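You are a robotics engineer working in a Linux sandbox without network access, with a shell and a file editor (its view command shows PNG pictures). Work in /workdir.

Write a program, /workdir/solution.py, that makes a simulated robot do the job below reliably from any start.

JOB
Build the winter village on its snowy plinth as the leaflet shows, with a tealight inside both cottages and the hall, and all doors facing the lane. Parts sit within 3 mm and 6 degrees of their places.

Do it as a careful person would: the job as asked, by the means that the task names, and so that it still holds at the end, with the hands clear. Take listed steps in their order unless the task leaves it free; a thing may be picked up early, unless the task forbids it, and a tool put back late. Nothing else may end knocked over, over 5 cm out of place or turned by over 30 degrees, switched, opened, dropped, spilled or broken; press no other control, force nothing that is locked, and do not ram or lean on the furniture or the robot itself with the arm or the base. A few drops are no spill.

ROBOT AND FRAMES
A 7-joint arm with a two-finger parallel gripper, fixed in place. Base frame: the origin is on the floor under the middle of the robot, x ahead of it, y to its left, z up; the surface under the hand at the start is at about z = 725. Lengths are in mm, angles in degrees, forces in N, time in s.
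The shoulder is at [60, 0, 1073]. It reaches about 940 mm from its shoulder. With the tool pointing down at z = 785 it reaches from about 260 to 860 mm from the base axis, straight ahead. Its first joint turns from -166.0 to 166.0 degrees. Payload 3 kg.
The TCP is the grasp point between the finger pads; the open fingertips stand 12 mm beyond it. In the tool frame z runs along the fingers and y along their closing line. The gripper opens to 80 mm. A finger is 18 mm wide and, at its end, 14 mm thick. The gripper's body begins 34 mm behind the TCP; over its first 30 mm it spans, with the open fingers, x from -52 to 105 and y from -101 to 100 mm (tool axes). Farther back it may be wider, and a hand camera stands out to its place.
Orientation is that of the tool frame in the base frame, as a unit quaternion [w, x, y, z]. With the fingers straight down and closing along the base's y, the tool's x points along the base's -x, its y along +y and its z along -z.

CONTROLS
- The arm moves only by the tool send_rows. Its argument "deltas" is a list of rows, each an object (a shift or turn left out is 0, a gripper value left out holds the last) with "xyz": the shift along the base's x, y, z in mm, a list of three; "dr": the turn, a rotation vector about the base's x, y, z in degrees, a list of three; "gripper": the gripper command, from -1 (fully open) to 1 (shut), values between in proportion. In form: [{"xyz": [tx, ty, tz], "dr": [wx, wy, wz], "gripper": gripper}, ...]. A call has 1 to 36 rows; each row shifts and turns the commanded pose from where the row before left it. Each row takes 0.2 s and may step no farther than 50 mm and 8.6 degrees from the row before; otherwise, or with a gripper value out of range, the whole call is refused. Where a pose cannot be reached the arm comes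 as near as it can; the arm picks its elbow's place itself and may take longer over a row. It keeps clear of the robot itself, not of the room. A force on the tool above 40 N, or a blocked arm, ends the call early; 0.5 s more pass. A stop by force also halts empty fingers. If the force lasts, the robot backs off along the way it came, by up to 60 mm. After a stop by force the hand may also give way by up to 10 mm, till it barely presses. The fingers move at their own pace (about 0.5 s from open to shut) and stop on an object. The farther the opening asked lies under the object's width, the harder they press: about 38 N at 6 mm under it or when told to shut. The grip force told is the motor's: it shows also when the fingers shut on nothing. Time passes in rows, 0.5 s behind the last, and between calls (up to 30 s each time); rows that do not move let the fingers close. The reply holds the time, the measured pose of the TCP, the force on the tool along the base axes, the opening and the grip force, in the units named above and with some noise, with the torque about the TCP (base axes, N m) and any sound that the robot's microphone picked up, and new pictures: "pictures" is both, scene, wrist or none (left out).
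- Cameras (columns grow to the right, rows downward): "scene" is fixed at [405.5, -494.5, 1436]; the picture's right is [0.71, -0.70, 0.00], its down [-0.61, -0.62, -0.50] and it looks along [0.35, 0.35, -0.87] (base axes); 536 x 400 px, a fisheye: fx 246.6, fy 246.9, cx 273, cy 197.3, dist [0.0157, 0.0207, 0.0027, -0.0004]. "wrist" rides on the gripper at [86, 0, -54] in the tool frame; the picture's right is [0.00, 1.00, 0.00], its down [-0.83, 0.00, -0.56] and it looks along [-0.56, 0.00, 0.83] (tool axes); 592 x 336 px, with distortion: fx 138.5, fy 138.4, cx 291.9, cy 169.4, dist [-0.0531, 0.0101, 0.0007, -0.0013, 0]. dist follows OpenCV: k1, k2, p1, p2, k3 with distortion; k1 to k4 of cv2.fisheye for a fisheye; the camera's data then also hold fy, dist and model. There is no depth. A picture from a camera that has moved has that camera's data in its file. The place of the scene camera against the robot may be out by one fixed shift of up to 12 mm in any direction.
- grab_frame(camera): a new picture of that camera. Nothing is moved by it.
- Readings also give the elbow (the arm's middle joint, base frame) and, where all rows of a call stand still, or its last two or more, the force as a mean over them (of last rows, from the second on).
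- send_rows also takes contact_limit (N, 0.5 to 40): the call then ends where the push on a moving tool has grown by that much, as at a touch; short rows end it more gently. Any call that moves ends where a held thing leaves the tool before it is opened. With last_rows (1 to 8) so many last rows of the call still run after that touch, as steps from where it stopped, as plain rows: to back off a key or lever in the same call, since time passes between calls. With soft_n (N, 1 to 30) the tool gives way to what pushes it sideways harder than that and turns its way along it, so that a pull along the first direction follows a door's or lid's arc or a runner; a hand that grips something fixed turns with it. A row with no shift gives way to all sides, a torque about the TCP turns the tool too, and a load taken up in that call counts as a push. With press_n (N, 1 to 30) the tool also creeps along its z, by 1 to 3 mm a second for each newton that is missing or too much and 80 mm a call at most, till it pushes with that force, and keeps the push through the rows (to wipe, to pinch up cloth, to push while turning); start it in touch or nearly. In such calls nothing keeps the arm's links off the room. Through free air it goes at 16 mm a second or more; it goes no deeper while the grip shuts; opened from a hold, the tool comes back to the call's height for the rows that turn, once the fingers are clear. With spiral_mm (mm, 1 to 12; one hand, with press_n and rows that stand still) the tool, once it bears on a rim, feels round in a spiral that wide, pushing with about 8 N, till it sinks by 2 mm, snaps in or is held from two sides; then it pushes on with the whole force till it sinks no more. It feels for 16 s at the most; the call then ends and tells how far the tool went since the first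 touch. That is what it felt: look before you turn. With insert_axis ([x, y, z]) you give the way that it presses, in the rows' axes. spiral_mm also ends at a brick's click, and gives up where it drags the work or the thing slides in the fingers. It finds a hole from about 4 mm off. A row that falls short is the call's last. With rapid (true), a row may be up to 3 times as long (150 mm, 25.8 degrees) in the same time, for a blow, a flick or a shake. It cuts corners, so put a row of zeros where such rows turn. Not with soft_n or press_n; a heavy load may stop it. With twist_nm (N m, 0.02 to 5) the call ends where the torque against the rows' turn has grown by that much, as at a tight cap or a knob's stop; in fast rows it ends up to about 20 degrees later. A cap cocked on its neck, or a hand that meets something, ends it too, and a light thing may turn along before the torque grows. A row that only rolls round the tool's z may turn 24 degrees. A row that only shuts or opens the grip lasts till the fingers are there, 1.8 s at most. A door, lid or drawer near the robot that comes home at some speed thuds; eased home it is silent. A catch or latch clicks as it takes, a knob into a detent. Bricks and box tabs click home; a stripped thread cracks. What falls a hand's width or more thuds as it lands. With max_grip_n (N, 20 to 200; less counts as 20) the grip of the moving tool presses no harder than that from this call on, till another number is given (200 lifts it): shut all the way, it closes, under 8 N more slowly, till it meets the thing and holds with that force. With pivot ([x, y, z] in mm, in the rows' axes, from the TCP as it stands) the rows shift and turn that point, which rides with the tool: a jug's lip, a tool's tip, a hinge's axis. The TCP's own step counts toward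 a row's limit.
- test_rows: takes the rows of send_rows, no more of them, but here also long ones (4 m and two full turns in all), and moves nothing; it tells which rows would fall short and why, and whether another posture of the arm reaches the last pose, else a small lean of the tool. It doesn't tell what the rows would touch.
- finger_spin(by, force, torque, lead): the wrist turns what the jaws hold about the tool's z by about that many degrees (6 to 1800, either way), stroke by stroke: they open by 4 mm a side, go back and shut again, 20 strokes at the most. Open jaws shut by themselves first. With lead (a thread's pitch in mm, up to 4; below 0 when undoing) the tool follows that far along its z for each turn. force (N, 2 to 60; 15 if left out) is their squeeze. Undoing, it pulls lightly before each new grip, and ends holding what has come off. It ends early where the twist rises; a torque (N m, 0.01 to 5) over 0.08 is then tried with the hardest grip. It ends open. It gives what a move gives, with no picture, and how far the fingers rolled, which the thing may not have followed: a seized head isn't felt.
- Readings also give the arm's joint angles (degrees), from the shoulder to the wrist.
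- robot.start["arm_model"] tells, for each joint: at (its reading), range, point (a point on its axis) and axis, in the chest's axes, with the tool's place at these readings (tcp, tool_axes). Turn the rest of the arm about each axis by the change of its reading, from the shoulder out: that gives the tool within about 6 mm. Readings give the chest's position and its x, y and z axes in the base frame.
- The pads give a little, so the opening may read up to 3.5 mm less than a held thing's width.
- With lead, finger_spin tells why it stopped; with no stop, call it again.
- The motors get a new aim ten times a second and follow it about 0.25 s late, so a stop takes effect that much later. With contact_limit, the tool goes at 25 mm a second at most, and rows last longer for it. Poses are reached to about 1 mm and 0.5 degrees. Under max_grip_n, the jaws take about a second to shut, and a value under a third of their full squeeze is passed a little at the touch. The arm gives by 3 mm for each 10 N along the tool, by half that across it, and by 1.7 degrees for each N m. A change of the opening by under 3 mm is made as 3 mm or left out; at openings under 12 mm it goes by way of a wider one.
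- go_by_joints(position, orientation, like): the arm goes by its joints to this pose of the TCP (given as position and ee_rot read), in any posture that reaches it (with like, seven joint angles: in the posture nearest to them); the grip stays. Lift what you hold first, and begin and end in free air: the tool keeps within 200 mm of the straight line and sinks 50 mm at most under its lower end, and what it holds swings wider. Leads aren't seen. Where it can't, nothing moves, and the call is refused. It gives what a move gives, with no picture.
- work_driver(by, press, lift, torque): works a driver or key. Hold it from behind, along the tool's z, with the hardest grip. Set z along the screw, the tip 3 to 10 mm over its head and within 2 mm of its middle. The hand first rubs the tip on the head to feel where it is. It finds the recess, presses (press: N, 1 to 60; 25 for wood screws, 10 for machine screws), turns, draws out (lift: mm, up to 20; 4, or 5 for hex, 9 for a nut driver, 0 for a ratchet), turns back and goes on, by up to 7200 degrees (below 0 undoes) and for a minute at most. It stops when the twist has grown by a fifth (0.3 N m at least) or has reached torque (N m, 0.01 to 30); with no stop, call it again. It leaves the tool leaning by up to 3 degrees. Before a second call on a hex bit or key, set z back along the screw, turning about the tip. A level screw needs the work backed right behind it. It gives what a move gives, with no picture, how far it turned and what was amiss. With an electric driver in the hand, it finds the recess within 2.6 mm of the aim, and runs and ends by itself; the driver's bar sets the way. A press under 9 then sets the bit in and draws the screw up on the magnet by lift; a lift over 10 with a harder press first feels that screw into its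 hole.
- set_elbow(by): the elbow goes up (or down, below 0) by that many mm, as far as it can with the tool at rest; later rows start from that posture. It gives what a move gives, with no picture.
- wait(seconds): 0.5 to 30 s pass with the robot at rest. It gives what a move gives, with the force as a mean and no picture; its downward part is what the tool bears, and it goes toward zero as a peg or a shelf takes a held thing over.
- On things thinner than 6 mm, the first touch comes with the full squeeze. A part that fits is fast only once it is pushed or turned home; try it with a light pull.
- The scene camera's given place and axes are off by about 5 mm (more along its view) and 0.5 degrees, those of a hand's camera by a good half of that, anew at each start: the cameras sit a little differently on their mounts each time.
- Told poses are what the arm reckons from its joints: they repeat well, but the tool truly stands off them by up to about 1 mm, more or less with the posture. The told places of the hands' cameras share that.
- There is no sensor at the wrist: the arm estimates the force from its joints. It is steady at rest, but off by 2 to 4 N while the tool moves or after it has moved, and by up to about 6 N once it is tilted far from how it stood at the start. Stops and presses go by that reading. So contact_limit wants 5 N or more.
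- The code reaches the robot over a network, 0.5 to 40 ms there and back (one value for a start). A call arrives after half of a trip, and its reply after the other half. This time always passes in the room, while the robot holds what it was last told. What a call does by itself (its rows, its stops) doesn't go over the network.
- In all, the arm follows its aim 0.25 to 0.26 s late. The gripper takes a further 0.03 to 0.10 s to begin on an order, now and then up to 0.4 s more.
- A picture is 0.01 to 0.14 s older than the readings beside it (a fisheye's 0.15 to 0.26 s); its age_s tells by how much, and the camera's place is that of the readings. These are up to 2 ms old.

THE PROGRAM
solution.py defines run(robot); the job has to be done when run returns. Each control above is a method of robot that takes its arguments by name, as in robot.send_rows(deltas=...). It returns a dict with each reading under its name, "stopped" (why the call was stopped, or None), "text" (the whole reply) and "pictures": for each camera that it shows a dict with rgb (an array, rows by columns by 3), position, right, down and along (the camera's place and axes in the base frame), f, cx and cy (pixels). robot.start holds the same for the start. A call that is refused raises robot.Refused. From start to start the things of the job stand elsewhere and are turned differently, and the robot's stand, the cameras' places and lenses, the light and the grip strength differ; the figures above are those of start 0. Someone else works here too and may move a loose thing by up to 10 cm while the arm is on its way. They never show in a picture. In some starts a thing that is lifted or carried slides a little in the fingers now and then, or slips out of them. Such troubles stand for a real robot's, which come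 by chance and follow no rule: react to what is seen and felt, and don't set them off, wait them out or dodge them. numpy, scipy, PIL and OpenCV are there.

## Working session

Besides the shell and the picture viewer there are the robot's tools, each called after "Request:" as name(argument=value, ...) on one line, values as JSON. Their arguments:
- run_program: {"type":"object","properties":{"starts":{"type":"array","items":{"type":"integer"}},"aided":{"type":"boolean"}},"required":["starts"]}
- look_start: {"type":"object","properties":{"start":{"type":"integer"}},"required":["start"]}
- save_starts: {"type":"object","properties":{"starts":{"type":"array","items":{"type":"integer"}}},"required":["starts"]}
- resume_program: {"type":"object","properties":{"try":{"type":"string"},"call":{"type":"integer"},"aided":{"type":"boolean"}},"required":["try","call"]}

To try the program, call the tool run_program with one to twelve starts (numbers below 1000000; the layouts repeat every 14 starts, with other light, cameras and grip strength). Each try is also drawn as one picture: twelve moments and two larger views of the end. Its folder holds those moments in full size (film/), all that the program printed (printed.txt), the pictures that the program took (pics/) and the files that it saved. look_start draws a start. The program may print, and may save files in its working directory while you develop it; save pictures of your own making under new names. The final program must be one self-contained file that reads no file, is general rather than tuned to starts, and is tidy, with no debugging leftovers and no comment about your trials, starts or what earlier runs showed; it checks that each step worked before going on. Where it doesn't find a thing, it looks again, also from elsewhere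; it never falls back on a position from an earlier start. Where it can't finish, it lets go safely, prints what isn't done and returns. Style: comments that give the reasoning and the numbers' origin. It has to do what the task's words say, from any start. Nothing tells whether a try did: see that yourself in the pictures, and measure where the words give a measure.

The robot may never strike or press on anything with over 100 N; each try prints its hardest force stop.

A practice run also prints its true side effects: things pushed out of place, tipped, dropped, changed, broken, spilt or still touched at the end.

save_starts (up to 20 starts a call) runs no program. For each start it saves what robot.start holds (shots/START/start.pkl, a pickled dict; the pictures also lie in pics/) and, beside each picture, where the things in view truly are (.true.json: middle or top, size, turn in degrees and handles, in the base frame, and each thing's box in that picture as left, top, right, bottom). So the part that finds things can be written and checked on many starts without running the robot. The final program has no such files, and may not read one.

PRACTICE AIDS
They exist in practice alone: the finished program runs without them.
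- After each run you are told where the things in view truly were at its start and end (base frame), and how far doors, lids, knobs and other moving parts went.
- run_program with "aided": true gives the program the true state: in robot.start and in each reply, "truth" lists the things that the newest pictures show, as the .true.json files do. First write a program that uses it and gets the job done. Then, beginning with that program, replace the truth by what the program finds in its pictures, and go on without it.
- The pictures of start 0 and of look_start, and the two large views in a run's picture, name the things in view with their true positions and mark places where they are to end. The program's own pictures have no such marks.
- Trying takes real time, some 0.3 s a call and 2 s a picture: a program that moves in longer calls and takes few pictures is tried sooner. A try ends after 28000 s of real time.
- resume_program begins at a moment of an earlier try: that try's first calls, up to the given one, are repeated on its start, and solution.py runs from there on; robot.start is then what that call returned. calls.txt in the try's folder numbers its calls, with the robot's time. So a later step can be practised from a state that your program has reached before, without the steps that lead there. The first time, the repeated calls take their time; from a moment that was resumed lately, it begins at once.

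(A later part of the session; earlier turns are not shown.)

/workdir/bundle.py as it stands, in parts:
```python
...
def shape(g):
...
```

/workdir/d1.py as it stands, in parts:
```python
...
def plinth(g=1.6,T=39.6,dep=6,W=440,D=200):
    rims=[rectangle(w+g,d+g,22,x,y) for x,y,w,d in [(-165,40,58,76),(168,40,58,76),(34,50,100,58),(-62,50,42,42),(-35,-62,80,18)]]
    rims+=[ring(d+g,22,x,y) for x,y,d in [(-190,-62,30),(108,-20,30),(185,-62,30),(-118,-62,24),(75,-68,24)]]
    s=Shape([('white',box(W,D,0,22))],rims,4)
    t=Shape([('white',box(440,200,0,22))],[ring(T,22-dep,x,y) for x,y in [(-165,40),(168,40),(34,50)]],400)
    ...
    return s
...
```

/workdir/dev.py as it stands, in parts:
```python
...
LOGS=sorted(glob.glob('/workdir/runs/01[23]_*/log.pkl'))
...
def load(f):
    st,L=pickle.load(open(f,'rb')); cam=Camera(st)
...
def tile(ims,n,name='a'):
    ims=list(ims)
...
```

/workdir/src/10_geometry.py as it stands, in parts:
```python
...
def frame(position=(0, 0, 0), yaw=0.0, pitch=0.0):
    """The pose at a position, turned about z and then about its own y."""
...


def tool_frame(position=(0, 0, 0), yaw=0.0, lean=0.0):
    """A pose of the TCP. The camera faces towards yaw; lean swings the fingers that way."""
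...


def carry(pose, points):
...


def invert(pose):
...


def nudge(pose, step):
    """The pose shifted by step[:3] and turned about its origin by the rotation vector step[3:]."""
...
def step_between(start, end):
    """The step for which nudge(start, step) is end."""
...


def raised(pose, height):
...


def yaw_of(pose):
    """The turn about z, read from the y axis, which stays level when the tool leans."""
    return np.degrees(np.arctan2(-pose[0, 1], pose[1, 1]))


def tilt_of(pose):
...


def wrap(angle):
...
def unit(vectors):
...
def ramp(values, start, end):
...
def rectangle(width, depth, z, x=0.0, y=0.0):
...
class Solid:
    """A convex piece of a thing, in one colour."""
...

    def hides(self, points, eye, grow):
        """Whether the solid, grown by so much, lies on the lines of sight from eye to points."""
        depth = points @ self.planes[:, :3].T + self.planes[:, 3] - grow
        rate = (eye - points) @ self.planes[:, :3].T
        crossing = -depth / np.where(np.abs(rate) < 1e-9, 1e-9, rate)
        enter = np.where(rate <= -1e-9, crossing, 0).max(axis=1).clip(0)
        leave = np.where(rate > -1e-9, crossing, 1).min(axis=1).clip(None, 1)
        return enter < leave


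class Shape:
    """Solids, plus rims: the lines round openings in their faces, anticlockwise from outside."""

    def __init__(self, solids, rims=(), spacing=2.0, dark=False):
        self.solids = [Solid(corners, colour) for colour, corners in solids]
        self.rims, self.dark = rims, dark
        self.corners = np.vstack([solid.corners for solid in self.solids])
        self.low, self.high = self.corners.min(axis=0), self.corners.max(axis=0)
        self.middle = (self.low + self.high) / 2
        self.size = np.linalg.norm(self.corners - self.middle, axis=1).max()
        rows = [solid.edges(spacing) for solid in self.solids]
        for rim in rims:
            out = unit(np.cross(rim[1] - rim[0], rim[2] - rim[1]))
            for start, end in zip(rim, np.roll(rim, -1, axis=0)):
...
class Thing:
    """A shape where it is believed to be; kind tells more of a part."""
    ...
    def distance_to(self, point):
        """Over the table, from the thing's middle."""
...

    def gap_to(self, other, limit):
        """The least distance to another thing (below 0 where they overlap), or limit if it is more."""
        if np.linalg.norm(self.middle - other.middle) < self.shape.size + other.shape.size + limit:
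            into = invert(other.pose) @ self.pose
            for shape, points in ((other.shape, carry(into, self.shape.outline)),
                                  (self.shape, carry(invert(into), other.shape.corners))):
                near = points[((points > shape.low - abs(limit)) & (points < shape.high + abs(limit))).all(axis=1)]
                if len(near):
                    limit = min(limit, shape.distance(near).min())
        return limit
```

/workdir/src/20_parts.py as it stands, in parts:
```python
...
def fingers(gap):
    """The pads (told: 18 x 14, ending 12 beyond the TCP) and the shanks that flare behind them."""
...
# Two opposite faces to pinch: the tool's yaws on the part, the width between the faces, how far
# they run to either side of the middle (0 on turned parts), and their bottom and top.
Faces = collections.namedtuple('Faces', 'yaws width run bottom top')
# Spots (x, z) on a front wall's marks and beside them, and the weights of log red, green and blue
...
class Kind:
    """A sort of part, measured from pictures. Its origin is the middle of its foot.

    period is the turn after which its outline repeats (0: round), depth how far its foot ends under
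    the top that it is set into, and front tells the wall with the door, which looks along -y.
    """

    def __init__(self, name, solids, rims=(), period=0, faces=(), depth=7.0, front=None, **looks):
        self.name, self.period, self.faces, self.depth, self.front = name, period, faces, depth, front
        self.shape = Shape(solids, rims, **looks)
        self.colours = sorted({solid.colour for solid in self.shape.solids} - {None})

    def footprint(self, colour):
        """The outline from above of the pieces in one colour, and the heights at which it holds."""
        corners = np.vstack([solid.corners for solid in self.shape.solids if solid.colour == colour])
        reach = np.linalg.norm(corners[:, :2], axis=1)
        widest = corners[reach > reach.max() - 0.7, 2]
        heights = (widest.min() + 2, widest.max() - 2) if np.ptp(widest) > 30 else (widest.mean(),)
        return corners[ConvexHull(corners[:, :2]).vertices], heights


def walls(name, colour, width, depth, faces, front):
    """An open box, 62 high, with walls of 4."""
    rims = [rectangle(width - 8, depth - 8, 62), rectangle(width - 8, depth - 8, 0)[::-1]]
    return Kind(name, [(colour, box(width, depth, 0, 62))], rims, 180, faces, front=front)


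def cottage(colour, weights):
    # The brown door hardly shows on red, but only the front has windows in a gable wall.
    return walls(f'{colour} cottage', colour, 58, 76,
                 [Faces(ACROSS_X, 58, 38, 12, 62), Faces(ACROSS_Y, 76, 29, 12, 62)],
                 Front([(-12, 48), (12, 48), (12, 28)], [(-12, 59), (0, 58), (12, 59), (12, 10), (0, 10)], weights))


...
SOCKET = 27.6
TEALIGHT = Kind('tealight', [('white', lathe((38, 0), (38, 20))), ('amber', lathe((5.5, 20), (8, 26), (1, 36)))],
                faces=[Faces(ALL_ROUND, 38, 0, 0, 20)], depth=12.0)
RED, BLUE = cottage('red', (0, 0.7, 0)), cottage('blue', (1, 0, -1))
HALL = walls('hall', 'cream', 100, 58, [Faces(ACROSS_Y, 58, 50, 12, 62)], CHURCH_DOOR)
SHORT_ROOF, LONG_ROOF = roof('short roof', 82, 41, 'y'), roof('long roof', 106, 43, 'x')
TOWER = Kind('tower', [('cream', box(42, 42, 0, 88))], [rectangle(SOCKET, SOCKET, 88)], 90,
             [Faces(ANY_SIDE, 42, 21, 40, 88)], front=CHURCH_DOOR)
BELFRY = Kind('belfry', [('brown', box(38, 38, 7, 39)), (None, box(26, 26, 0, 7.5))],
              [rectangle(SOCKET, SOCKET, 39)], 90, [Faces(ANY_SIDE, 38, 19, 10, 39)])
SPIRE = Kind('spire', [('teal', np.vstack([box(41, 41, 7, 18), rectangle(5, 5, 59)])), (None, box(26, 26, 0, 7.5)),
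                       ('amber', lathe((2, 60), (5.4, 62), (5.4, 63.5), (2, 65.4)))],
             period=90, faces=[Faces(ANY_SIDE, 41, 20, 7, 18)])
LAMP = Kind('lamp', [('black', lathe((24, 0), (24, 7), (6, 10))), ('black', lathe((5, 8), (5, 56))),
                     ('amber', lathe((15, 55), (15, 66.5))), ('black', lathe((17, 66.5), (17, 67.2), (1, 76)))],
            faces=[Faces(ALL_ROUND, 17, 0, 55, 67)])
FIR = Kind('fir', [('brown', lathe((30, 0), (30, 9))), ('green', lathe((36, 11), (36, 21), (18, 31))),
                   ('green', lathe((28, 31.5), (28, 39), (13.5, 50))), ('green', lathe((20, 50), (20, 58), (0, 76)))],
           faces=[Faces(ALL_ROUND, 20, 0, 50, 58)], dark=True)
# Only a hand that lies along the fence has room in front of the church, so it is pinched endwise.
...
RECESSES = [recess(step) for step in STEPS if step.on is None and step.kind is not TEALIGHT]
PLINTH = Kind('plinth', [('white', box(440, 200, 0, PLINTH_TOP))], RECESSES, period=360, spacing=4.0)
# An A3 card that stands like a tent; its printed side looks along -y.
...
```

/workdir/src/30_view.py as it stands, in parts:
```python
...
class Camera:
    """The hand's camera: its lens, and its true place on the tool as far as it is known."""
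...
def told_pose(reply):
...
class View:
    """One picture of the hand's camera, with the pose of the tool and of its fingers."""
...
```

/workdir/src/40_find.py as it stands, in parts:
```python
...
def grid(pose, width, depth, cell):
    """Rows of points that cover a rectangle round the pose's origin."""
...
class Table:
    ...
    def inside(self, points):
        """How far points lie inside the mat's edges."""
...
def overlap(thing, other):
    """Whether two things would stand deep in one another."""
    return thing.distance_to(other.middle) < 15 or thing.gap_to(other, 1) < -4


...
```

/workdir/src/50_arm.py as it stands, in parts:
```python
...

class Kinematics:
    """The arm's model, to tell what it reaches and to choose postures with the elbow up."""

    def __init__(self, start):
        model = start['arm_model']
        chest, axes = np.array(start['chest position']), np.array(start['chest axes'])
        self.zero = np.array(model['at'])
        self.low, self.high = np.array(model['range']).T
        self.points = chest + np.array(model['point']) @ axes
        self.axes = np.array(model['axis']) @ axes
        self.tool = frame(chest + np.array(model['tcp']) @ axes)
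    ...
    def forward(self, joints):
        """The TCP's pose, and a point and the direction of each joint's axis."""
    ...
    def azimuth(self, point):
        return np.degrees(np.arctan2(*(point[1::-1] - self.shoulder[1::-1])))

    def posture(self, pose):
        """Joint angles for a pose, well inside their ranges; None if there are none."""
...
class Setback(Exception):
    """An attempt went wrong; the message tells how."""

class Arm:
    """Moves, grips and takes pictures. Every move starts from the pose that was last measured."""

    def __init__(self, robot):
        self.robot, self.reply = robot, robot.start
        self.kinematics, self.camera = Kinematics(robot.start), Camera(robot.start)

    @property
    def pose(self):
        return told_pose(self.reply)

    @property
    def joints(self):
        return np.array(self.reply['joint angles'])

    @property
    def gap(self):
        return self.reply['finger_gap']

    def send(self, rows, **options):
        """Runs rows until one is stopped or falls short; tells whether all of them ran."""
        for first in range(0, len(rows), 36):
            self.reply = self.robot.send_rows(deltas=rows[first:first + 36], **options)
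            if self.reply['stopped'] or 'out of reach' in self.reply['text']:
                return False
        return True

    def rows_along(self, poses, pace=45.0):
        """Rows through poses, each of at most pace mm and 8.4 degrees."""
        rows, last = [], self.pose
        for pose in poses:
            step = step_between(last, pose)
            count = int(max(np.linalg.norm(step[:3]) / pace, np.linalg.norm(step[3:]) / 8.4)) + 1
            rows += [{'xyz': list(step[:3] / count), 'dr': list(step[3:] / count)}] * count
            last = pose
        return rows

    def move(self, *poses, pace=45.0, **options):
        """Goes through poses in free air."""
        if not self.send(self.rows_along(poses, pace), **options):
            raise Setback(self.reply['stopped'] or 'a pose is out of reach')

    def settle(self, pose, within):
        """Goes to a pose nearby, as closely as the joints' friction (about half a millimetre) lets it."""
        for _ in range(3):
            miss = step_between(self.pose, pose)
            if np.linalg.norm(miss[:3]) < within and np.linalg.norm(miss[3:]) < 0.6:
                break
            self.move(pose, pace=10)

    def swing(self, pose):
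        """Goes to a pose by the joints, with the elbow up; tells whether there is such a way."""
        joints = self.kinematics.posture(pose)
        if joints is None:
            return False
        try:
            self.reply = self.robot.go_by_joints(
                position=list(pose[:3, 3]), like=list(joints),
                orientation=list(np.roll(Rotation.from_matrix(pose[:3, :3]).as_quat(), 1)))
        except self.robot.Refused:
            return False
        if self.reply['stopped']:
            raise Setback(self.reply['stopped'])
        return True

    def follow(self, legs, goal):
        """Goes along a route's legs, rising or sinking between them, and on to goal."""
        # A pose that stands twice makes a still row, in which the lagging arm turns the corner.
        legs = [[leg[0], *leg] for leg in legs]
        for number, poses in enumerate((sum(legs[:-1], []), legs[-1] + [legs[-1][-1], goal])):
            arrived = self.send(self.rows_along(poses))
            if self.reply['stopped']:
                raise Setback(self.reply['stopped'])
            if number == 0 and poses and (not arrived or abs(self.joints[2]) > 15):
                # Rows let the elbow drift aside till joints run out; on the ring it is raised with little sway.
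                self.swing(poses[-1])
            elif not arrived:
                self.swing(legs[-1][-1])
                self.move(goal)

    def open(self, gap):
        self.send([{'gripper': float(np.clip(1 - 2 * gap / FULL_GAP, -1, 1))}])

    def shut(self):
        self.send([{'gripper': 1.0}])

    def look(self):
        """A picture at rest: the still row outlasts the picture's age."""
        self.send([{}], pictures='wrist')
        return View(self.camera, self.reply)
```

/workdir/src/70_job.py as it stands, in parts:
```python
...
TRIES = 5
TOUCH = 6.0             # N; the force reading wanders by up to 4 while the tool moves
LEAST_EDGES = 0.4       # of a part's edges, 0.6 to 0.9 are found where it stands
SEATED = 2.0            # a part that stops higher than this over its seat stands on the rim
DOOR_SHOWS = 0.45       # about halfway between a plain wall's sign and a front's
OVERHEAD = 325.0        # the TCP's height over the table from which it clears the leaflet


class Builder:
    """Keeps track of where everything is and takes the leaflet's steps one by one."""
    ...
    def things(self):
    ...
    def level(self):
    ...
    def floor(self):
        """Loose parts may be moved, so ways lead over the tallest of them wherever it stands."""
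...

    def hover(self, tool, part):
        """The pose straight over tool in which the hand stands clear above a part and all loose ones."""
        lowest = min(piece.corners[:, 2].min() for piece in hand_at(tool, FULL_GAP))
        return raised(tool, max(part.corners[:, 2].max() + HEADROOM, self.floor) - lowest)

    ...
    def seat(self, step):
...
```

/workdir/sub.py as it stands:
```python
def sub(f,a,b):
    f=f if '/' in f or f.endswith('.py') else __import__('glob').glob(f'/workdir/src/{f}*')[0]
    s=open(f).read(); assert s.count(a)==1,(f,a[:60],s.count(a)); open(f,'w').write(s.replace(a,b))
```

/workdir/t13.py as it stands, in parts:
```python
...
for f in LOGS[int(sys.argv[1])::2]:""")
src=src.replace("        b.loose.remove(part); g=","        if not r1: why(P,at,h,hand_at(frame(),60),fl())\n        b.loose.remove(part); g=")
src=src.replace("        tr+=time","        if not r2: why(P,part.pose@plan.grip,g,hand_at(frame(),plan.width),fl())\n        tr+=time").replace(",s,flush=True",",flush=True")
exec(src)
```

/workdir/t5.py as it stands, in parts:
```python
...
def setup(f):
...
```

```bash
cd /workdir && python - <<'E'
from sub import sub
sub('10','''def yaw_of(pose):''','''def backed(tool, distance):
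    """The tool drawn back along its fingers."""
    return nudge(tool, -distance * tool[:3, 2])


def yaw_of(pose):''')
sub('10','''    """Solids, plus rims: the lines round openings in their faces, anticlockwise from outside."""

    def __init__(self, solids, rims=(), spacing=2.0, dark=False):
        self.solids = [Solid(corners, colour) for colour, corners in solids]
''','''    """Solids with hollows for the fingers, and rims round openings (anticlockwise from outside)."""

    def __init__(self, solids, rims=(), hollows=(), spacing=2.0, dark=False):
        self.solids = [Solid(corners, colour) for colour, corners in solids]
        self.hollows = [Solid(corners) for corners in hollows]
''')
sub('10','''    def hides(self, points, eye, grow):
        return np.any(''','''    def clearance(self, points):
        """Like distance, but hollows count as outside."""
        return np.max([self.distance(points)] + [-hollow.distance(points) for hollow in self.hollows], axis=0)

    def hides(self, points, eye, grow):
        return np.any(''')
sub('10','limit = min(limit, shape.distance(near).min())','limit = min(limit, shape.clearance(near).min())')
sub('10','''    def gap_to(self, other, limit):''','''    def depth_in(self, other):
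        """How deep the thing reaches into another one's outline."""
        return -other.shape.distance(carry(invert(other.pose) @ self.pose, self.shape.outline)).min()

    def gap_to(self, other, limit):''')
sub('40','''    return thing.distance_to(other.middle) < 15 or thing.gap_to(other, 1) < -4''','''    return thing.distance_to(other.middle) < 15 or max(thing.depth_in(other), other.depth_in(thing)) > 4''')
sub('20','''# they run to either side of the middle (0 on turned parts), and their bottom and top.
Faces = collections.namedtuple('Faces', 'yaws width run bottom top')''','''# they run to either side of the middle (0 on turned parts), their bottom and top, and how far they
# lie off the part's middle along the closing line.
Faces = collections.namedtuple('Faces', 'yaws width run bottom top aside', defaults=[0])''')
sub('20','''    the top that it is set into, and front tells the wall with the door, which looks along -y.
    """

    def __init__(self, name, solids, rims=(), period=0, faces=(), depth=7.0, front=None, **looks):
        self.name, self.period, self.faces, self.depth, self.front = name, period, faces, depth, front
''','''    the top that it is set into, and tips the least and greatest height of the fingertips on it.
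    front tells the wall with the door, which looks along -y.
    """

    def __init__(self, name, solids, rims=(), period=0, faces=(), depth=7.0, tips=(9, 90), front=None, **looks):
        self.name, self.period, self.faces, self.front = name, period, faces, front
        self.depth, self.tips = depth, tips
''')
sub('20','''    return Kind(name, [(colour, box(width, depth, 0, 62))], rims, 180, faces, front=front)''','''    return Kind(name, [(colour, box(width, depth, 0, 62))], rims, 180, faces, front=front,
                hollows=[box(width - 8, depth - 8, -50, 112)])''')
sub('20','''TEALIGHT = Kind(''','''# A tealight is low, so the fingertips go with it into the house's recess, 5 over its foot.
TEALIGHT = Kind(''')
sub('20','0, 0, 20)], depth=12.0)','0, 0, 20)], depth=12.0, tips=(7, 15))')
sub('20','''HALL = walls('hall', 'cream', 100, 58, [Faces(ACROSS_Y, 58, 50, 12, 62)], CHURCH_DOOR)''','''# The hall is longer than the hand opens; endwise it can be taken by one wall only.
HALL = walls('hall', 'cream', 100, 58, [Faces(ACROSS_Y, 58, 50, 0, 62), Faces(ACROSS_X, 4, 25, 0, 62, 48),
                                        Faces(ACROSS_X, 4, 25, 0, 62, -48)], CHURCH_DOOR)''')
sub('20','[Faces(ACROSS_X, 58, 38, 12, 62), Faces(ACROSS_Y, 76, 29, 12, 62)]','[Faces(ACROSS_X, 58, 38, 0, 62), Faces(ACROSS_Y, 76, 29, 0, 62)]')
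sub('20','[Faces(ANY_SIDE, 42, 21, 40, 88)]','[Faces(ANY_SIDE, 42, 21, 0, 88)]')
sub('20','[Faces(ANY_SIDE, 38, 19, 10, 39)]','[Faces(ANY_SIDE, 38, 19, 7, 39)]')
sub('20','''SPIRE = Kind(''','''# The spire is wider than the belfry, so the fingertips may reach down past its skirt.
SPIRE = Kind(''')
sub('20','faces=[Faces(ANY_SIDE, 41, 20, 7, 18)])','faces=[Faces(ANY_SIDE, 41, 20, 7, 18)], tips=(2.5, 12))')
sub('20','''LAMP = Kind(''','''# At other heights the rim of the lamp's cap meets a groove in the pads and may stay caught in it.
LAMP = Kind(''')
sub('20','faces=[Faces(ALL_ROUND, 17, 0, 55, 67)])','faces=[Faces(ALL_ROUND, 17, 0, 55, 67)], tips=(53, 53))')
sub('20','faces=[Faces(ALL_ROUND, 20, 0, 50, 58)], dark=True)','faces=[Faces(ALL_ROUND, 20, 0, 50, 58)], tips=(44, 52), dark=True)')
sub('20','''RECESSES, period=360, spacing=4.0)''','''RECESSES, period=360, spacing=4.0,
              hollows=[np.vstack([rim + (0, 0, RECESS_FLOOR - PLINTH_TOP), rim + (0, 0, 50)]) for rim in RECESSES[:3]])''')
E
python - <<'E'
s=open('/workdir/src/50_arm.py').read()
s=s[:s.index('class Arm:')]+'''class Arm:
    """Moves, grips and takes pictures."""

    def __init__(self, robot):
        self.robot, self.reply = robot, robot.start
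        self.kinematics, self.camera = Kinematics(robot.start), Camera(robot.start)
        self.aim = self.pose        # the commanded pose, from which rows count
        self.grasp = None           # the opening at which the fingers hold a part

    @property
    def pose(self):
        return told_pose(self.reply)

    @property
    def gap(self):
        return self.reply['finger_gap']

    @property
    def holds(self):
        # Pads give by up to 3.5 mm; on a thin wall half its width has to do.
        return self.grasp is not None and self.gap > self.grasp - min(4, self.grasp / 2)

    def note(self, reply, aim):
        """Takes in the reply to a call that was to end at aim; tells whether it did."""
        self.reply = reply
        arrived = not reply['stopped'] and 'out of reach' not in reply['text']
        # Friction keeps the tool within these bounds of its aim, so rounding cannot add up.
        bounds = np.repeat([0.7, 0.4], 3) * arrived
        self.aim = nudge(self.pose, step_between(self.pose, aim).clip(-bounds, bounds))
        if self.grasp is not None and not self.holds:
            self.grasp = None
            raise Setback('it slipped out of the fingers')
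        return arrived

    def send(self, rows, **options):
        """Runs rows until one is stopped or falls short; tells whether all of them ran."""
        for first in range(0, len(rows), 36):
            batch, aim = rows[first:first + 36], self.aim
            for row in batch:
                aim = nudge(aim, np.r_[row.get('xyz', (0, 0, 0)), row.get('dr', (0, 0, 0))])
            if not self.note(self.robot.send_rows(deltas=batch, **options), aim):
                return False
        return True

    def rows_along(self, poses, pace=45.0):
        """Rows through poses, each of at most pace mm and 8.4 degrees."""
        rows, last = [], self.aim
        for pose in poses:
            step = step_between(last, pose)
            count = int(max(np.linalg.norm(step[:3]) / pace, np.linalg.norm(step[3:]) / 8.4)) + 1
            rows += [{'xyz': list(step[:3] / count), 'dr': list(step[3:] / count)}] * count
            last = pose
        return rows

    def move(self, *poses, pace=45.0, **options):
        """Goes through poses in free air."""
        if not self.send(self.rows_along(poses, pace), **options):
            raise Setback('the hand met something' if self.reply['stopped'] else 'a pose is out of reach')

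    def lower(self, pose):
        """Goes gently towards a pose till the hand, or what it holds, touches something."""
        self.send(self.rows_along([pose], pace=2.5), contact_limit=TOUCH)

    def swing(self, pose):
        """Goes to a pose by the joints, with the elbow up; tells whether there is such a way."""
        joints = self.kinematics.posture(pose)
        if joints is None:
            return False
        try:
            reply = self.robot.go_by_joints(position=list(pose[:3, 3]), like=list(joints),
                                            orientation=list(np.roll(Rotation.from_matrix(pose[:3, :3]).as_quat(), 1)))
        except self.robot.Refused:
            return False
        if not self.note(reply, pose):
            raise Setback('the arm met something')
        return True

    def follow(self, route):
        """Goes along a route in free air, stretch by stretch."""
        # A pose that stands twice makes a still row, in which the lagging arm turns the corner.
        route = [route[0], *route]
        for stretch in np.array_split(route, len(route) // 16 + 1):
            arrived = self.send(self.rows_along(stretch))
            if self.reply['stopped']:
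                raise Setback('the hand met something')
            # Rows let the elbow drift aside till joints run out. The tool hardly sways as it is raised.
            if not arrived or abs(self.reply['joint angles'][2]) > 20:
                self.swing(self.aim)
            if not arrived:
                raise Setback('a pose is out of reach')

    def open(self, gap):
        self.grasp = None
        self.send([{'gripper': float(np.clip(1 - 2 * gap / FULL_GAP, -1, 1))}])

    def shut(self, width):
        """Takes hold of something that is so wide."""
        # With a limit, though it is above their squeeze, the jaws close slowly and without a jolt.
        self.send([{'gripper': 1.0}], max_grip_n=60)
        if not max(width - 4.5, width / 2) < self.gap < width + 2:
            raise Setback(f'the fingers stop at {self.gap:.0f} mm, not at {width}')
        self.grasp = self.gap

    def look(self):
        """A picture at rest: the still row outlasts the picture's age."""
        self.send([{}], pictures='wrist')
        return View(self.camera, self.reply)
'''
s=s.replace('''arm

class Kinematics''','''arm

TOUCH = 6.0             # N; the force reading wanders by up to 4 while the tool moves


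class Kinematics''')
open('/workdir/src/50_arm.py','w').write(s)
E
cat > src/60_plan.py <<'E'


# --------------------------------------------------------------------------------------- grips

LEANS = (0, 12, -12, 24, -24, 35, -35, 45, -45)
PAD = np.array([[x, 0, z] for x in np.arange(-8.5, 9) for z in np.arange(-9.5, 12)])    # a point per mm^2
TIPS = rectangle(18, 0, 12)
SLIDE = 6.0             # a grip should outlast the part's sliding down by so much
FALLEN = 25.0           # from this tilt on, a part is stood up before it is carried to its seat
ENTRY = 30.0            # the hand goes so far along its fingers onto a part that does not stand

# A way to hold a part, with all the poses of the tool on it that the part's symmetry makes alike.
# rest is the part's pose over a spot on the table where the grip can set it down.
Grip = collections.namedtuple('Grip', 'merit width poses rest', defaults=[np.eye(4)])


def opening(width):
    """Wide enough for the errors of a close look, without reaching far towards the neighbours."""
    return min(width + 12, FULL_GAP)


def release(width):
    """Enough to let go of a part. The jaws get to an opening under 12 only by way of a wider one."""
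    return float(np.clip(width + 6, 13, FULL_GAP))


def hand_at(tool, gap):
    return [Thing(fingers(round(gap)), tool), Thing(HAND_BODY, tool)]


def entry_to(tool, part):
    """The pose from which the hand goes onto a part; it comes down to that pose from above."""
    return backed(tool, ENTRY if tilt_of(part.pose) > 5 else 0)


def firmness(faces, lean, spots):
    """How well pads with this lean hold the faces (up to 1), for spots of the TCP; x runs along the faces."""
    x, _, z = np.moveaxis(carry(tool_frame(lean=lean), PAD) + spots[:, None], -1, 0)
    # A turned part is touched along a line, which the pads' give widens to a few millimetres.
    touch, after = ((np.abs(x) <= max(faces.run, 3)) & (height >= faces.bottom) & (height <= faces.top)
                    for height in (z, z + SLIDE))
    middle = (x * touch).sum(axis=1) / np.maximum(touch.sum(axis=1), 1)
    merit = (np.sqrt(touch.mean(axis=1)) + np.sqrt(after.mean(axis=1))) / 2
    merit -= np.abs(middle) / 80 + np.abs(middle - spots[:, 0]) / 60
    return np.where(touch.sum(axis=1) >= 30, merit, 0)


def awkwardness(faces):
    """A wide grip leaves the open fingers little room, and one off the middle lets the part sag."""
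    return 0.3 * (faces.width > 70) + abs(faces.aside) / 120


def fits_on(kind, tool, width):
    """Whether the hand, at this pose on a part, touches it with nothing but the pads' faces."""
    pads, body = hand_at(tool, width + 4)
    part = Thing(kind, frame())
    return body.gap_to(part, 5) > 4 and pads.gap_to(part, 2) > 1.5


@functools.cache
def grips(kind):
    """The ways to hold a kind of part so that it can be set into its seat, the best first."""
    found, repeat = [], 360 if kind.front else kind.period or 15
    for faces, lean in itertools.product(kind.faces, LEANS):
        shifts = (0, -0.6 * faces.run, 0.6 * faces.run) if faces.run > 15 else (0, -4, 4)
        heights = np.arange(kind.tips[0], kind.tips[1] + 0.5)[::-1] - carry(tool_frame(lean=lean), TIPS)[:, 2].min()
        for first, shift in itertools.product([yaw for yaw in faces.yaws if yaw < faces.yaws[0] + repeat], shifts):
            spots, options = np.array([[shift, faces.aside, height] for height in heights]), []
            for merit, spot in zip(firmness(faces, lean, spots), spots):
                # A lower grip has less room round it, so it is kept only if it holds better.
                tool = tool_frame(spot, 0, lean)
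                if (merit > (options[-1][0] + 0.005 if options else 0.2)
                        and fits_on(kind, frame(yaw=first) @ tool, faces.width)):
                    options.append((merit, tool))
            for merit, tool in options[::-4]:
                poses = [frame(yaw=yaw) @ tool for yaw in range(first, first + 360, repeat)]
                # A leaning hand strains the wrist.
                found.append(Grip(merit - abs(lean) / 120 - awkwardness(faces), faces.width, poses))
    return sorted(found, key=lambda grip: -grip.merit)


def resting(kind, tool, lean, width):
    """How far from upright a part has to be set down for the hand to clear the table, and that pose.

    tool is the hand's pose on the part, lean its lean there.
    """
    for leaning in np.clip(lean, -48, 45) * np.linspace(1, 0, 12):
        rest = nudge(frame(), np.r_[0, 0, 0, (lean - leaning) * tool[:3, 1]])
        part = Thing(kind, rest)
        rest = nudge(rest, -np.r_[part.middle[:2], part.bottom])
        pads, body = hand_at(rest @ tool, opening(width))
        if pads.bottom > 2 and body.bottom > 7:
            return abs(lean - leaning), rest
    return 180, frame()


def righting_grips(part):
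    """The ways to take a fallen part and to turn it towards upright about the closing line, the best first."""
    kind, found = part.kind, []
    for faces in kind.faces:
        spots = np.array([[x, faces.aside, z] for x in np.arange(-faces.run - 9, faces.run + 10, 2.0)
                          for z in np.arange(faces.bottom - 9, faces.top + 10, 2.0)])
        for yaw, lean in itertools.product(faces.yaws, LEANS):
            side = part.pose @ frame(yaw=yaw)
            # The closing line has to lie about level.
            if abs(side[2, 1]) > (0.5 if kind.period else 0.135):
                continue
            lean = wrap(lean + np.degrees(np.arctan2(-side[2, 0], side[2, 2])))
            tips = carry(side, spots)[:, 2] + hand_at(side @ tool_frame(lean=lean), opening(faces.width))[0].bottom
            merits = firmness(faces, lean, spots) * (tips - side[2, 3] > part.bottom + 1.8)
            # Of equally firm spots, the one nearer to the part's top leaves the hand more room.
            best = np.argsort(-merits - spots[:, 2] / 500)
            tools = ((merits[i], frame(yaw=yaw) @ tool_frame(spots[i], 0, lean)) for i in best[merits[best] > 0.1][:150])
            for merit, tool in itertools.islice(
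                    ((merit, tool) for merit, tool in tools
                     if all(fits_on(kind, backed(tool, way), faces.width) for way in (0, 10, 20, ENTRY))), 0, 12, 4):
                tilt, rest = resting(kind, tool, lean, faces.width)
                # From FALLEN on it may topple again, but a quarter turn less is progress too.
                if tilt < max(FALLEN, tilt_of(part.pose) - 55):
                    found.append(Grip(merit - awkwardness(faces) - tilt / 100, faces.width, [tool], rest))
    return sorted(found, key=lambda grip: -grip.merit)


# ------------------------------------------------------------------------------------ planning

ROOM_WORTH = 0.6        # what ample room for the hand is worth against a full grip
SIDE_ROOM, HEADROOM = 14.0, 15.0    # beside and over things on the way; rows cut corners by half of that
STRIDE = 25.0           # between the poses of a route, which the side room bridges

# The tool's pose on the part, and the part's pose on its seat (or, set aside, in the base frame).
Plan = collections.namedtuple('Plan', 'merit width grip turn')


class Relief:
    """How high things stand over each point of the table, widened by the room that is kept beside them."""

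    CELL, CELLS = 4.0, 600

    def __init__(self, table, things, floor):
        self.into = invert(table.pose)
        heights = np.full((self.CELLS, self.CELLS), floor, np.float32)
        for thing in things:
            points = carry(thing.pose, thing.shape.cloud(5))
            np.maximum.at(heights, self.cells(points), points[:, 2])
        width = 2 * round(SIDE_ROOM / self.CELL) + 1
        self.heights = cv2.dilate(heights, cv2.getStructuringElement(cv2.MORPH_ELLIPSE, (width, width)))
        places = (np.arange(self.CELLS) - self.CELLS // 2) * self.CELL
        # Behind the mat stands the wall. What stands on the next table is unknown, so it is given a wide berth.
        self.heights[np.abs(places) > table.size[0] / 2 + 100] = floor + 100
        self.heights[:, places > table.size[1] / 2 - 10] = 5000

    def cells(self, points):
        cells = (points @ self.into[:2, :3].T + self.into[:2, 3]) / self.CELL + self.CELLS // 2
        return tuple(np.moveaxis(cells.astype(int).clip(0, self.CELLS - 1), -1, 0))

    def under(self, points):
        return self.heights[self.cells(points)]


class Planner:
    """Chooses grips and ways that keep the hand off everything on and behind the table."""

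    def __init__(self, table, kinematics):
        self.table, self.kinematics = table, kinematics
        # The mat's far edge, where the wall stands, is found to about 10 mm.
        wall = Shape([(None, box(3000, 100, -100, 1500, y=table.size[1] / 2 + 40))], spacing=500)
        top = Shape([(None, box(3000, 3000, -100, 0))], spacing=500)
        self.bounds = [Thing(wall, table.pose), Thing(top, table.pose)]

    def room(self, tool, gap, things, care=1.0):
        """How freely the hand stands: 1 with ample room, 0 or less where it might touch.

        care scales what counts as ample.
        """
        room = 1.0
        for piece, least, more in zip(hand_at(tool, gap), (1.5, 4), (5.5 * care, 12 * care)):
            for thing in (*things, *self.bounds):
                distance = piece.gap_to(thing, least + more)
                if least < distance < least + more:
                    # Heights are known better than places, so less is needed underneath.
                    distance = max(distance, Thing(piece.shape, raised(piece.pose, more)).gap_to(thing, least + more))
                room = min(room, (distance - least) / more)
                if room <= 0:
                    return room
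        return room

    def reaches(self, tool):
        """Whether the arm gets to a pose with its forearm clear of the leaflet."""
        joints = self.kinematics.posture(tool)
        if joints is None:
            return False
        points = self.kinematics.forward(joints)[1]
        forearm = np.linspace(points[3], points[5], 8)
        # The links are some 130 mm thick.
        return all(thing.shape.distance(carry(invert(thing.pose), forearm)).min() > 75 for thing in self.table.leaflet)

    def twist(self, tool):
        """The tool's yaw against the arm's plane, counted from the middle of the last joint's range."""
        middle = (self.kinematics.low[6] + self.kinematics.high[6]) / 2
        return wrap(yaw_of(tool) - self.kinematics.azimuth(tool[:3, 3]) + middle)

    def best_pose(self, part, grip, gap, things, care, dislike):
        """Of a grip's poses on a part, the best that the arm reaches, after what it lacks; or None."""
        rated = []
        for pose in grip.poses:
            tool = part.pose @ pose
            room = self.room(tool, gap, things, care)
            if room > 0 and tilt_of(part.pose) > 5:
                room = min(room, self.room(entry_to(tool, part), gap, things, care))
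            if room > 0:
                rated.append((ROOM_WORTH * (1 - room) + 0.05 * (self.twist(tool) / 150) ** 2 + dislike(tool), pose))
        for lack, pose in sorted(rated, key=lambda entry: entry[0]):
            tool = part.pose @ pose
            if self.reaches(tool) and self.reaches(raised(entry_to(tool, part), 130)):
                return lack, pose
        return None

    def picking(self, part, grip, things, failed):
        def dislike(tool):
            steps = [step_between(tool, pose) for pose in failed]
            return 0.3 * sum(np.linalg.norm(step * np.repeat([1, 0.5], 3)) < 10 for step in steps)

        return self.best_pose(part, grip, opening(grip.width), things, 1.0, dislike)

    def placing(self, part, grip, things):
        def dislike(tool):
            # Facing the plinth's middle, the camera sees the most of it.
            return 0.04 * (1 + tool[:2, 0] @ unit(self.table.plinth.middle - tool[:3, 3])[:2])

        # What is built is known more closely than what is loose.
        return self.best_pose(part, grip, release(grip.width), things, 0.3, dislike)

    def plan(self, part, seat, things, failed=()):
        """The best grip that both takes a part and sets it on its seat, unlike the poses that failed."""
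        others, best = [thing for thing in things if thing is not part], None
        for grip in grips(part.kind):
            if best and grip.merit < best.merit + 0.05:
                break
            place = self.placing(Thing(part.kind, seat), grip, others)
            if place and not (best and grip.merit - place[0] <= best.merit):
                pick = self.picking(part, grip, others, failed)
                if pick and not (best and grip.merit - place[0] - pick[0] <= best.merit):
                    best = Plan(grip.merit - place[0] - pick[0], grip.width, pick[1], place[1] @ invert(pick[1]))
        return best

    def free_spots(self, near, things):
        """Places on the mat with room round them, within easy reach and off its edges, the best first."""
        points = grid(self.table.pose, *self.table.size, 10)
        taken = Relief(self.table, things, 0).under(points) > 0
        room = np.minimum(10 * cv2.distanceTransform((~taken).astype(np.uint8), cv2.DIST_L2, 5), 100)
        radius = np.linalg.norm(points[..., :2] - self.kinematics.shoulder[:2], axis=2)
        merit = room - np.linalg.norm(points - near, axis=2) / 10 - (np.abs(radius - 530) - 130).clip(0) / 2
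        merit -= (110 - self.table.inside(points)).clip(0)
        spots = []
        for index in np.argsort(-merit, axis=None):
            point = points.reshape(-1, 3)[index]
            if room.flat[index] > 25 and all(np.linalg.norm(point - spot) > 50 for spot in spots) and len(spots) < 10:
                spots.append(point)
        return spots

    def rests(self, kind, grip, tool, things):
        """Poses on the mat in which a part can be set down that is held with a grip, now at tool."""
        for spot in self.free_spots(tool[:3, 3], things):
            for turn in (0, 45, -45, 90, -90, 135, -135, 180):
                yaw = yaw_of(tool) + turn - yaw_of(grip.rest @ grip.poses[0])
                part = Thing(kind, frame(spot, yaw) @ grip.rest)
                if all(part.gap_to(thing, 15) >= 15 for thing in things):
                    place = self.best_pose(part, grip, opening(grip.width), things, 1.0, lambda _: 0)
                    if place and place[0] < 0.2:
                        yield part.pose

    def plan_aside(self, part, things, failed=(), suits=lambda pose: True):
        """A plan that sets a part down on a free spot, upright or nearer to it, in a pose that suits."""
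        others, picks = [thing for thing in things if thing is not part], []
        for grip in righting_grips(part) if tilt_of(part.pose) > FALLEN else grips(part.kind):
            if len(picks) >= 3 and grip.merit < max(picks, key=lambda entry: entry[0])[0]:
                break
            if pick := self.picking(part, grip, others, failed):
                picks.append((grip.merit - pick[0], grip._replace(poses=[pick[1]])))
        for merit, grip in sorted(picks, key=lambda entry: -entry[0])[:6]:
            for pose in itertools.islice(self.rests(part.kind, grip, part.pose @ grip.poses[0], others), 12):
                if suits(pose):
                    return Plan(merit, grip.width, grip.poses[0], pose)
        return None

    def ways(self, start, goal):
        """Level ways from start to goal, straight or by one point, and with the hand's turn timed variously.

        Each is a list of stops that hold x, y, the twist, and the tool's tilt as a rotation vector.
        """
        first, last = (np.r_[tool[:2, 3], self.twist(tool), Rotation.from_matrix(
            (frame(yaw=-yaw_of(tool)) @ tool @ tool_frame())[:3, :3]).as_rotvec(True)] for tool in (start, goal))
        yield [first, last]
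        low, high = sorted(self.kinematics.azimuth(tool[:3, 3]) for tool in (start, goal))
        points = [carry(frame(self.kinematics.shoulder, azimuth), [radius, 0, 0])[:2]
                  for radius in range(340, 781, 70) for azimuth in np.arange(low - 12, high + 20, 4000 / radius)]
        for point in [first[:2], last[:2], *points]:
            before, after = np.linalg.norm(point - first[:2]) + 1, np.linalg.norm(point - last[:2]) + 1
            even = before / (before + after)
            for shares in ((even,), (0, 1), (0,), (1,)):
                stops = [np.r_[point, first[2:] + share * (last - first)[2:]] for share in shares]
                yield [first, *stops, last]
                if np.abs([first[3:], last[3:]]).max() > 15 and shares[0] == 0:
                    # A leaning tool cannot be turned all round everywhere.
                    yield [first, *(stop * (1, 1, 1, 0, 0, 0) for stop in stops), last]

    def route(self, start, goal, pieces, things, floor, load=None):
        """Poses from over start to over goal that take the pieces (in the tool's frame) past things.

        Everything keeps over floor. A load, which is one of the pieces, goes as low and as far from
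        the table's edges as can be, so that it comes to no harm if it slips. None if there is no way.
        """
        relief, offset = Relief(self.table, things, floor), yaw_of(start) - self.twist(start)
        cloud = np.vstack([carry(piece.pose, piece.shape.cloud(16 if piece.shape is HAND_BODY else 7)) for piece in pieces])
        offset -= self.kinematics.azimuth(start[:3, 3])

        def sampled(stops):
            rows = [stops[0]]
            for first, last in zip(stops, stops[1:]):
                count = int(max(np.linalg.norm((last - first)[:2]) / STRIDE, np.linalg.norm((last - first)[2:]) / 7)) + 1
                rows += list(np.linspace(first, last, count + 1)[1:])
            return np.array(rows)

        def rated(rows):
            yaws = rows[:, 2] + self.kinematics.azimuth(rows.T) + offset
            poses = np.tile(np.eye(4), (len(rows), 1, 1))
            poses[:, :3, :3] = (Rotation.from_euler('z', yaws[:, None], True)
                                * Rotation.from_rotvec(rows[:, 3:], True)).as_matrix() @ tool_frame()[:3, :3]
            poses[:, :2, 3] = rows[:, :2]
            points = cloud @ poses[:, :3, :3].swapaxes(1, 2) + poses[:, None, :3, 3]
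            needs = np.pad((relief.under(points) - points[..., 2]).max(axis=1) + HEADROOM, 1, 'edge')
            least = np.linspace(start[2, 3], goal[2, 3], len(rows))
            least[1:-1] *= load is None
            poses[:, 2, 3] = heights = np.max([needs[:-2], needs[1:-1], needs[2:], least], axis=0)
            costs = 1 + np.abs(np.diff(heights, prepend=start[2, 3])) / 45
            if load:
                corners = load.corners @ poses[:, :3, :3].swapaxes(1, 2) + poses[:, None, :3, 3]
                falls = corners[..., 2].min(axis=1) - floor
                costs *= (1 + falls / 20) * (1 + 6 * ramp(self.table.inside(corners.mean(axis=1)) - falls / 2, 60, 0))
            return costs.sum() + abs(heights[-1] - goal[2, 3]) / 45, poses

        def is_possible(poses):
            return poses[:, 2, 3].max() < 1200 and all(self.reaches(pose) for pose in poses[::-2])

        # No way costs less than its number of rows, so the best one so far bounds the search.
        waiting, best, bound = [], None, np.inf
        ways = sorted((sampled(stops) for stops in self.ways(start, goal)), key=len)
        for number, rows in enumerate(ways):
            if len(rows) * (1.7 if load else 1) < bound:
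                waiting.append(rated(rows))
            if number % 40 == 0 or number == len(ways) - 1:
                for cost, poses in sorted(waiting, key=lambda entry: entry[0]):
                    if cost < bound and is_possible(poses):
                        best, bound = list(poses), cost
                waiting = []
        return best
E
python - <<'E'
from sub import sub
sub('50',"return np.degrees(np.arctan2(*(point[1::-1] - self.shoulder[1::-1])))","return np.degrees(np.arctan2(point[1] - self.shoulder[1], point[0] - self.shoulder[0]))")
E
cat > t12.py <<'E'
import sys
exec(open('t5.py').read().split("if __name__")[0])
KINDS={s.kind.name:s.kind for s in STEPS}
def lean(p): return round(np.degrees(np.arcsin((frame(yaw=-yaw_of(p))@p)[0,2])))
def world(f):
    V,T,pl,tb=setup(f); st,_=pickle.load(open(f,'rb')); K=Kinematics(st); P=Planner(tb,K)
    b=Builder.__new__(Builder); b.plinth,b.table,b.planner,b.built=pl,tb,P,{}
    b.loose=[Thing(KINDS[n],p) for n,p in pickle.load(open(f'v/parts{f[23:25]}.pkl','rb'))]
    return b,P,K
if __name__=='__main__':
  for f in LOGS[int(sys.argv[1])::int(sys.argv[2])]:
    b,P,K=world(f); pl,tb=b.plinth,b.table
    at=tool_frame([500,0,1000],0); s=''; t0=time.time(); tr=0; falls=[]
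    for step in STEPS:
        parts=[p for p in b.loose if p.kind is step.kind]
        ok=[e for e in [(P.plan(p,b.seat(step),b.things),p) for p in parts] if e[0]]
        if not ok:
            part=parts[0]; s+=f' {step.kind.name[:3]}:NONE(r{part.distance_to(K.shoulder):.0f})'
            oth=[t for t in b.things if t is not part]
            pa=P.plan_aside(part,b.things,(),lambda pose:P.plan(Thing(part.kind,pose),b.seat(step),oth))
            if not pa: s+='!!!'; b.loose.remove(part); part.pose=b.seat(step); b.built[step.name]=part; continue
            part.pose=pa.turn; ok=[(P.plan(part,b.seat(step),b.things),part)]
        plan,part=max(ok,key=lambda e:e[0].merit)
        t1=time.time()
        h=b.hover(part.pose@plan.grip,part)
        r1=P.route(at,h,hand_at(frame(),60),[pl,*tb.leaflet,*b.built.values()],725+88)
        b.loose.remove(part); g=raised(b.seat(step)@plan.turn@plan.grip,42 if step.kind in(RED,BLUE,HALL) else 17)
        ld=Thing(part.kind,invert(plan.grip))
        r2=P.route(part.pose@plan.grip,g,hand_at(frame(),plan.width)+[ld],b.things,725,ld)
        tr+=time.time()-t1
        part.pose=b.seat(step)@plan.turn; b.built[step.name]=part; at=b.hover(part.pose@plan.grip,part)
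        lack=grips(step.kind)[0].merit-plan.merit
        s+=f' {step.kind.name[:3]}'+(f':{lack:.1f}' if lack>.15 else '')+(f'/L{lean(plan.grip)}' if lean(plan.grip) else '')+('/W' if plan.width in(76,4) else '')+(f'/h{plan.grip[2,3]:.0f}' if step.kind in (TEALIGHT,SPIRE) else '')+('' if r1 else '/R1!')+(f'' if r2 else '/R2!')
        if r2: z=np.array([p[2,3]-725-plan.grip[2,3] for p in r2]); falls.append((len(z),z.mean(),z.max()))
    print(f[14:25],round(time.time()-t0),round(tr),s,flush=True); falls.append(np.mean(falls,axis=0))
    print('   ',' '.join('%.0f/%.0f/%.0f'%tuple(x) for x in falls),flush=True)
E
sed -i 's/def hover(self, tool, part):/def hover(self, tool, part):/' src/70_job.py
(python t12.py 0 4 > o0.txt 2>&1 & python t12.py 1 4 > o1.txt 2>&1; wait); cat o0.txt o1.txt
```

```text
012_start14 37 14  tea/h19 tea/h19 tea:0.2/h19 red hal blu sho lon sho:0.4/L24 tow bel spi/L-45/h17 fen:NONE(r681) fen:0.7 lam lam:0.2/L24 fir fir fir/L12
    19/30/37 21/32/37 25/31/39 30/39/61 23/43/61 25/40/61 26/46/92 22/56/92 14/54/95 31/31/62 13/80/118 19/68/150 19/28/37 29/45/65 30/27/38 30/30/37 14/39/88 17/21/37 23/41/67
012_start18 19 13  tea/h23 tea/h19 tea:0.4/L-35/h22 red hal blu:0.3/W sho lon sho tow:0.2/L-12 bel spi/L-45/h17 fen:0.7 lam lam fir fir fir
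    17/32/37 22/31/37 31/37/37 23/44/61 22/45/92 24/36/61 23/69/92 19/77/126 15/46/92 10/37/37 20/61/118 24/57/151 28/46/91 28/25/65 27/19/37 28/55/106 10/52/93 13/23/37 21/44/76
012_start22 31 15  tea/h19 tea/h19 tea/h19 red hal blu:0.6/L-24/W sho lon:0.3 sho tow bel spi/L-45/h17 fen:NONE(r872) fen:0.7 lam lam fir fir fir:0.3/L35
    17/26/37 22/29/37 20/25/38 25/49/61 20/49/92 29/46/92 27/46/92 19/49/92 7/83/92 20/22/37 28/40/118 19/76/150 23/32/48 24/39/66 30/44/108 27/62/106 11/83/118 20/22/37 22/46/79
013_start26 30 15  tea/h19 tea/h19 tea:0.3/L12/h25 red hal blu sho lon sho tow bel spi/L-35/h17 fen:0.9/L12 lam lam fir fir fir:0.2/L24
    18/26/37 20/29/37 20/28/37 31/34/61 21/70/92 22/78/92 31/62/92 18/65/92 18/38/92 21/29/37 24/51/118 12/91/150 27/34/52 19/24/37 26/23/37 27/64/106 20/52/98 10/28/37 21/46/73
012_start15 25 14  tea/h19 tea/h19 tea/h19 red hal blu sho lon sho tow:0.3 bel spi/L-35/h17 fen:0.8/L12 lam lam fir fir fir
    18/35/38 19/35/38 17/44/62 21/41/62 23/56/75 25/63/93 28/66/93 20/51/93 19/37/93 23/44/92 13/86/119 43/49/153 25/33/52 19/23/38 21/26/46 25/61/107 8/46/83 7/31/38 21/46/76
012_start19 47 13  tea/h19 tea/h19 tea/h19 red hal blu:0.2/L12 sho lon sho tow bel spi/L-45/h17 fen:0.7 lam lam fir fir:0.2/L24 fir:0.3/L35
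    18/25/36 19/29/36 10/31/36 30/44/60 18/42/60 27/59/91 25/49/91 20/61/91 8/65/91 23/40/90 21/49/117 16/88/149 12/26/36 16/39/46 15/41/44 31/26/36 20/33/83 16/20/36 19/42/69
012_start23 22 20  tea/h19 tea/h19 tea/h19 red hal blu sho lon sho tow bel:0.2/L-12 spi/L-45/h17 fen:1.0/L-12 lam lam fir fir/R1! fir/L12
    24/35/44 21/33/37 19/29/44 35/51/74 17/44/61 25/56/92 27/56/92 19/74/101 19/36/92 20/30/37 24/68/118 19/75/150 13/124/149 30/34/66 24/49/106 26/63/106 7/50/83 22/31/133 22/52/88
013_start27 22 13  tea/h19 tea/h19 tea/h19 red hal blu:0.7/W sho lon sho:0.2/L12 tow bel spi/L-45/h17 fen:NONE(r843) fen:0.7 lam lam fir fir fir
    18/27/37 20/40/55 23/36/44 25/37/61 19/65/92 23/41/61 19/48/92 25/63/92 18/45/92 17/34/37 14/86/119 18/80/150 19/32/37 26/46/65 26/49/128 20/23/37 18/28/53 11/23/37 20/45/71
```

```bash
cd /workdir && cat > t23.py <<'E'
import sys
src=open('t12.py').read()
src=src.replace("LOGS[int(sys.argv[1])::int(sys.argv[2])]","[l for l in LOGS if 'start23' in l]").replace("        b.loose.remove(part); g=","""        if not r1:
            print(at[:3,3],lean(at),P.twist(at),K.posture(at),h[:3,3],lean(h),P.twist(h),K.posture(h),[tb.inside(p.corners).min() for p in hand_at(h,60)],[tb.inside(p.corners).min() for p in hand_at(at,60)],tb.size)
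            print([carry(invert(tb.pose),p.corners)[:,1].max() for t in (at,h) for p in hand_at(t,60)]);print([P.reaches(raised(t,z)) for t in (at,h) for z in (0,20,40,80)])
        b.loose.remove(part); g=""")
exec(src)
E
python t23.py
```

```text
[396.41 178.18 843.14] 0 -105.01319125470076 [ 27.9    1.38  -0.   159.74   0.01  18.87  60.  ] [ 302.01 -193.42  828.14] 0 -6.341027160820261 [-38.66  -3.78  -0.   171.83   0.02  11.96 -38.68] [np.float64(44.87029149100846), np.float64(-52.04538946509706)] [np.float64(108.54101455592371), np.float64(48.96546159578588)] (np.float64(1200.0), np.float64(700.0))
[np.float64(-159.21161576413755), np.float64(-99.64330433057495), np.float64(-282.89476048313315), np.float64(-228.8852556966707)]
[True, True, True, True, True, False, False, True]
012_start23 29 19  tea/h19 tea/h19 tea/h19 red hal blu sho lon sho tow bel:0.2/L-12 spi/L-45/h17 fen:1.0/L-12 lam lam fir fir/R1! fir/L12
    24/35/44 21/33/37 19/29/44 35/51/74 17/44/61 25/56/92 27/56/92 19/74/101 19/36/92 20/30/37 24/68/118 19/75/150 13/124/149 30/34/66 24/49/106 26/63/106 7/50/83 22/31/133 22/52/88
```

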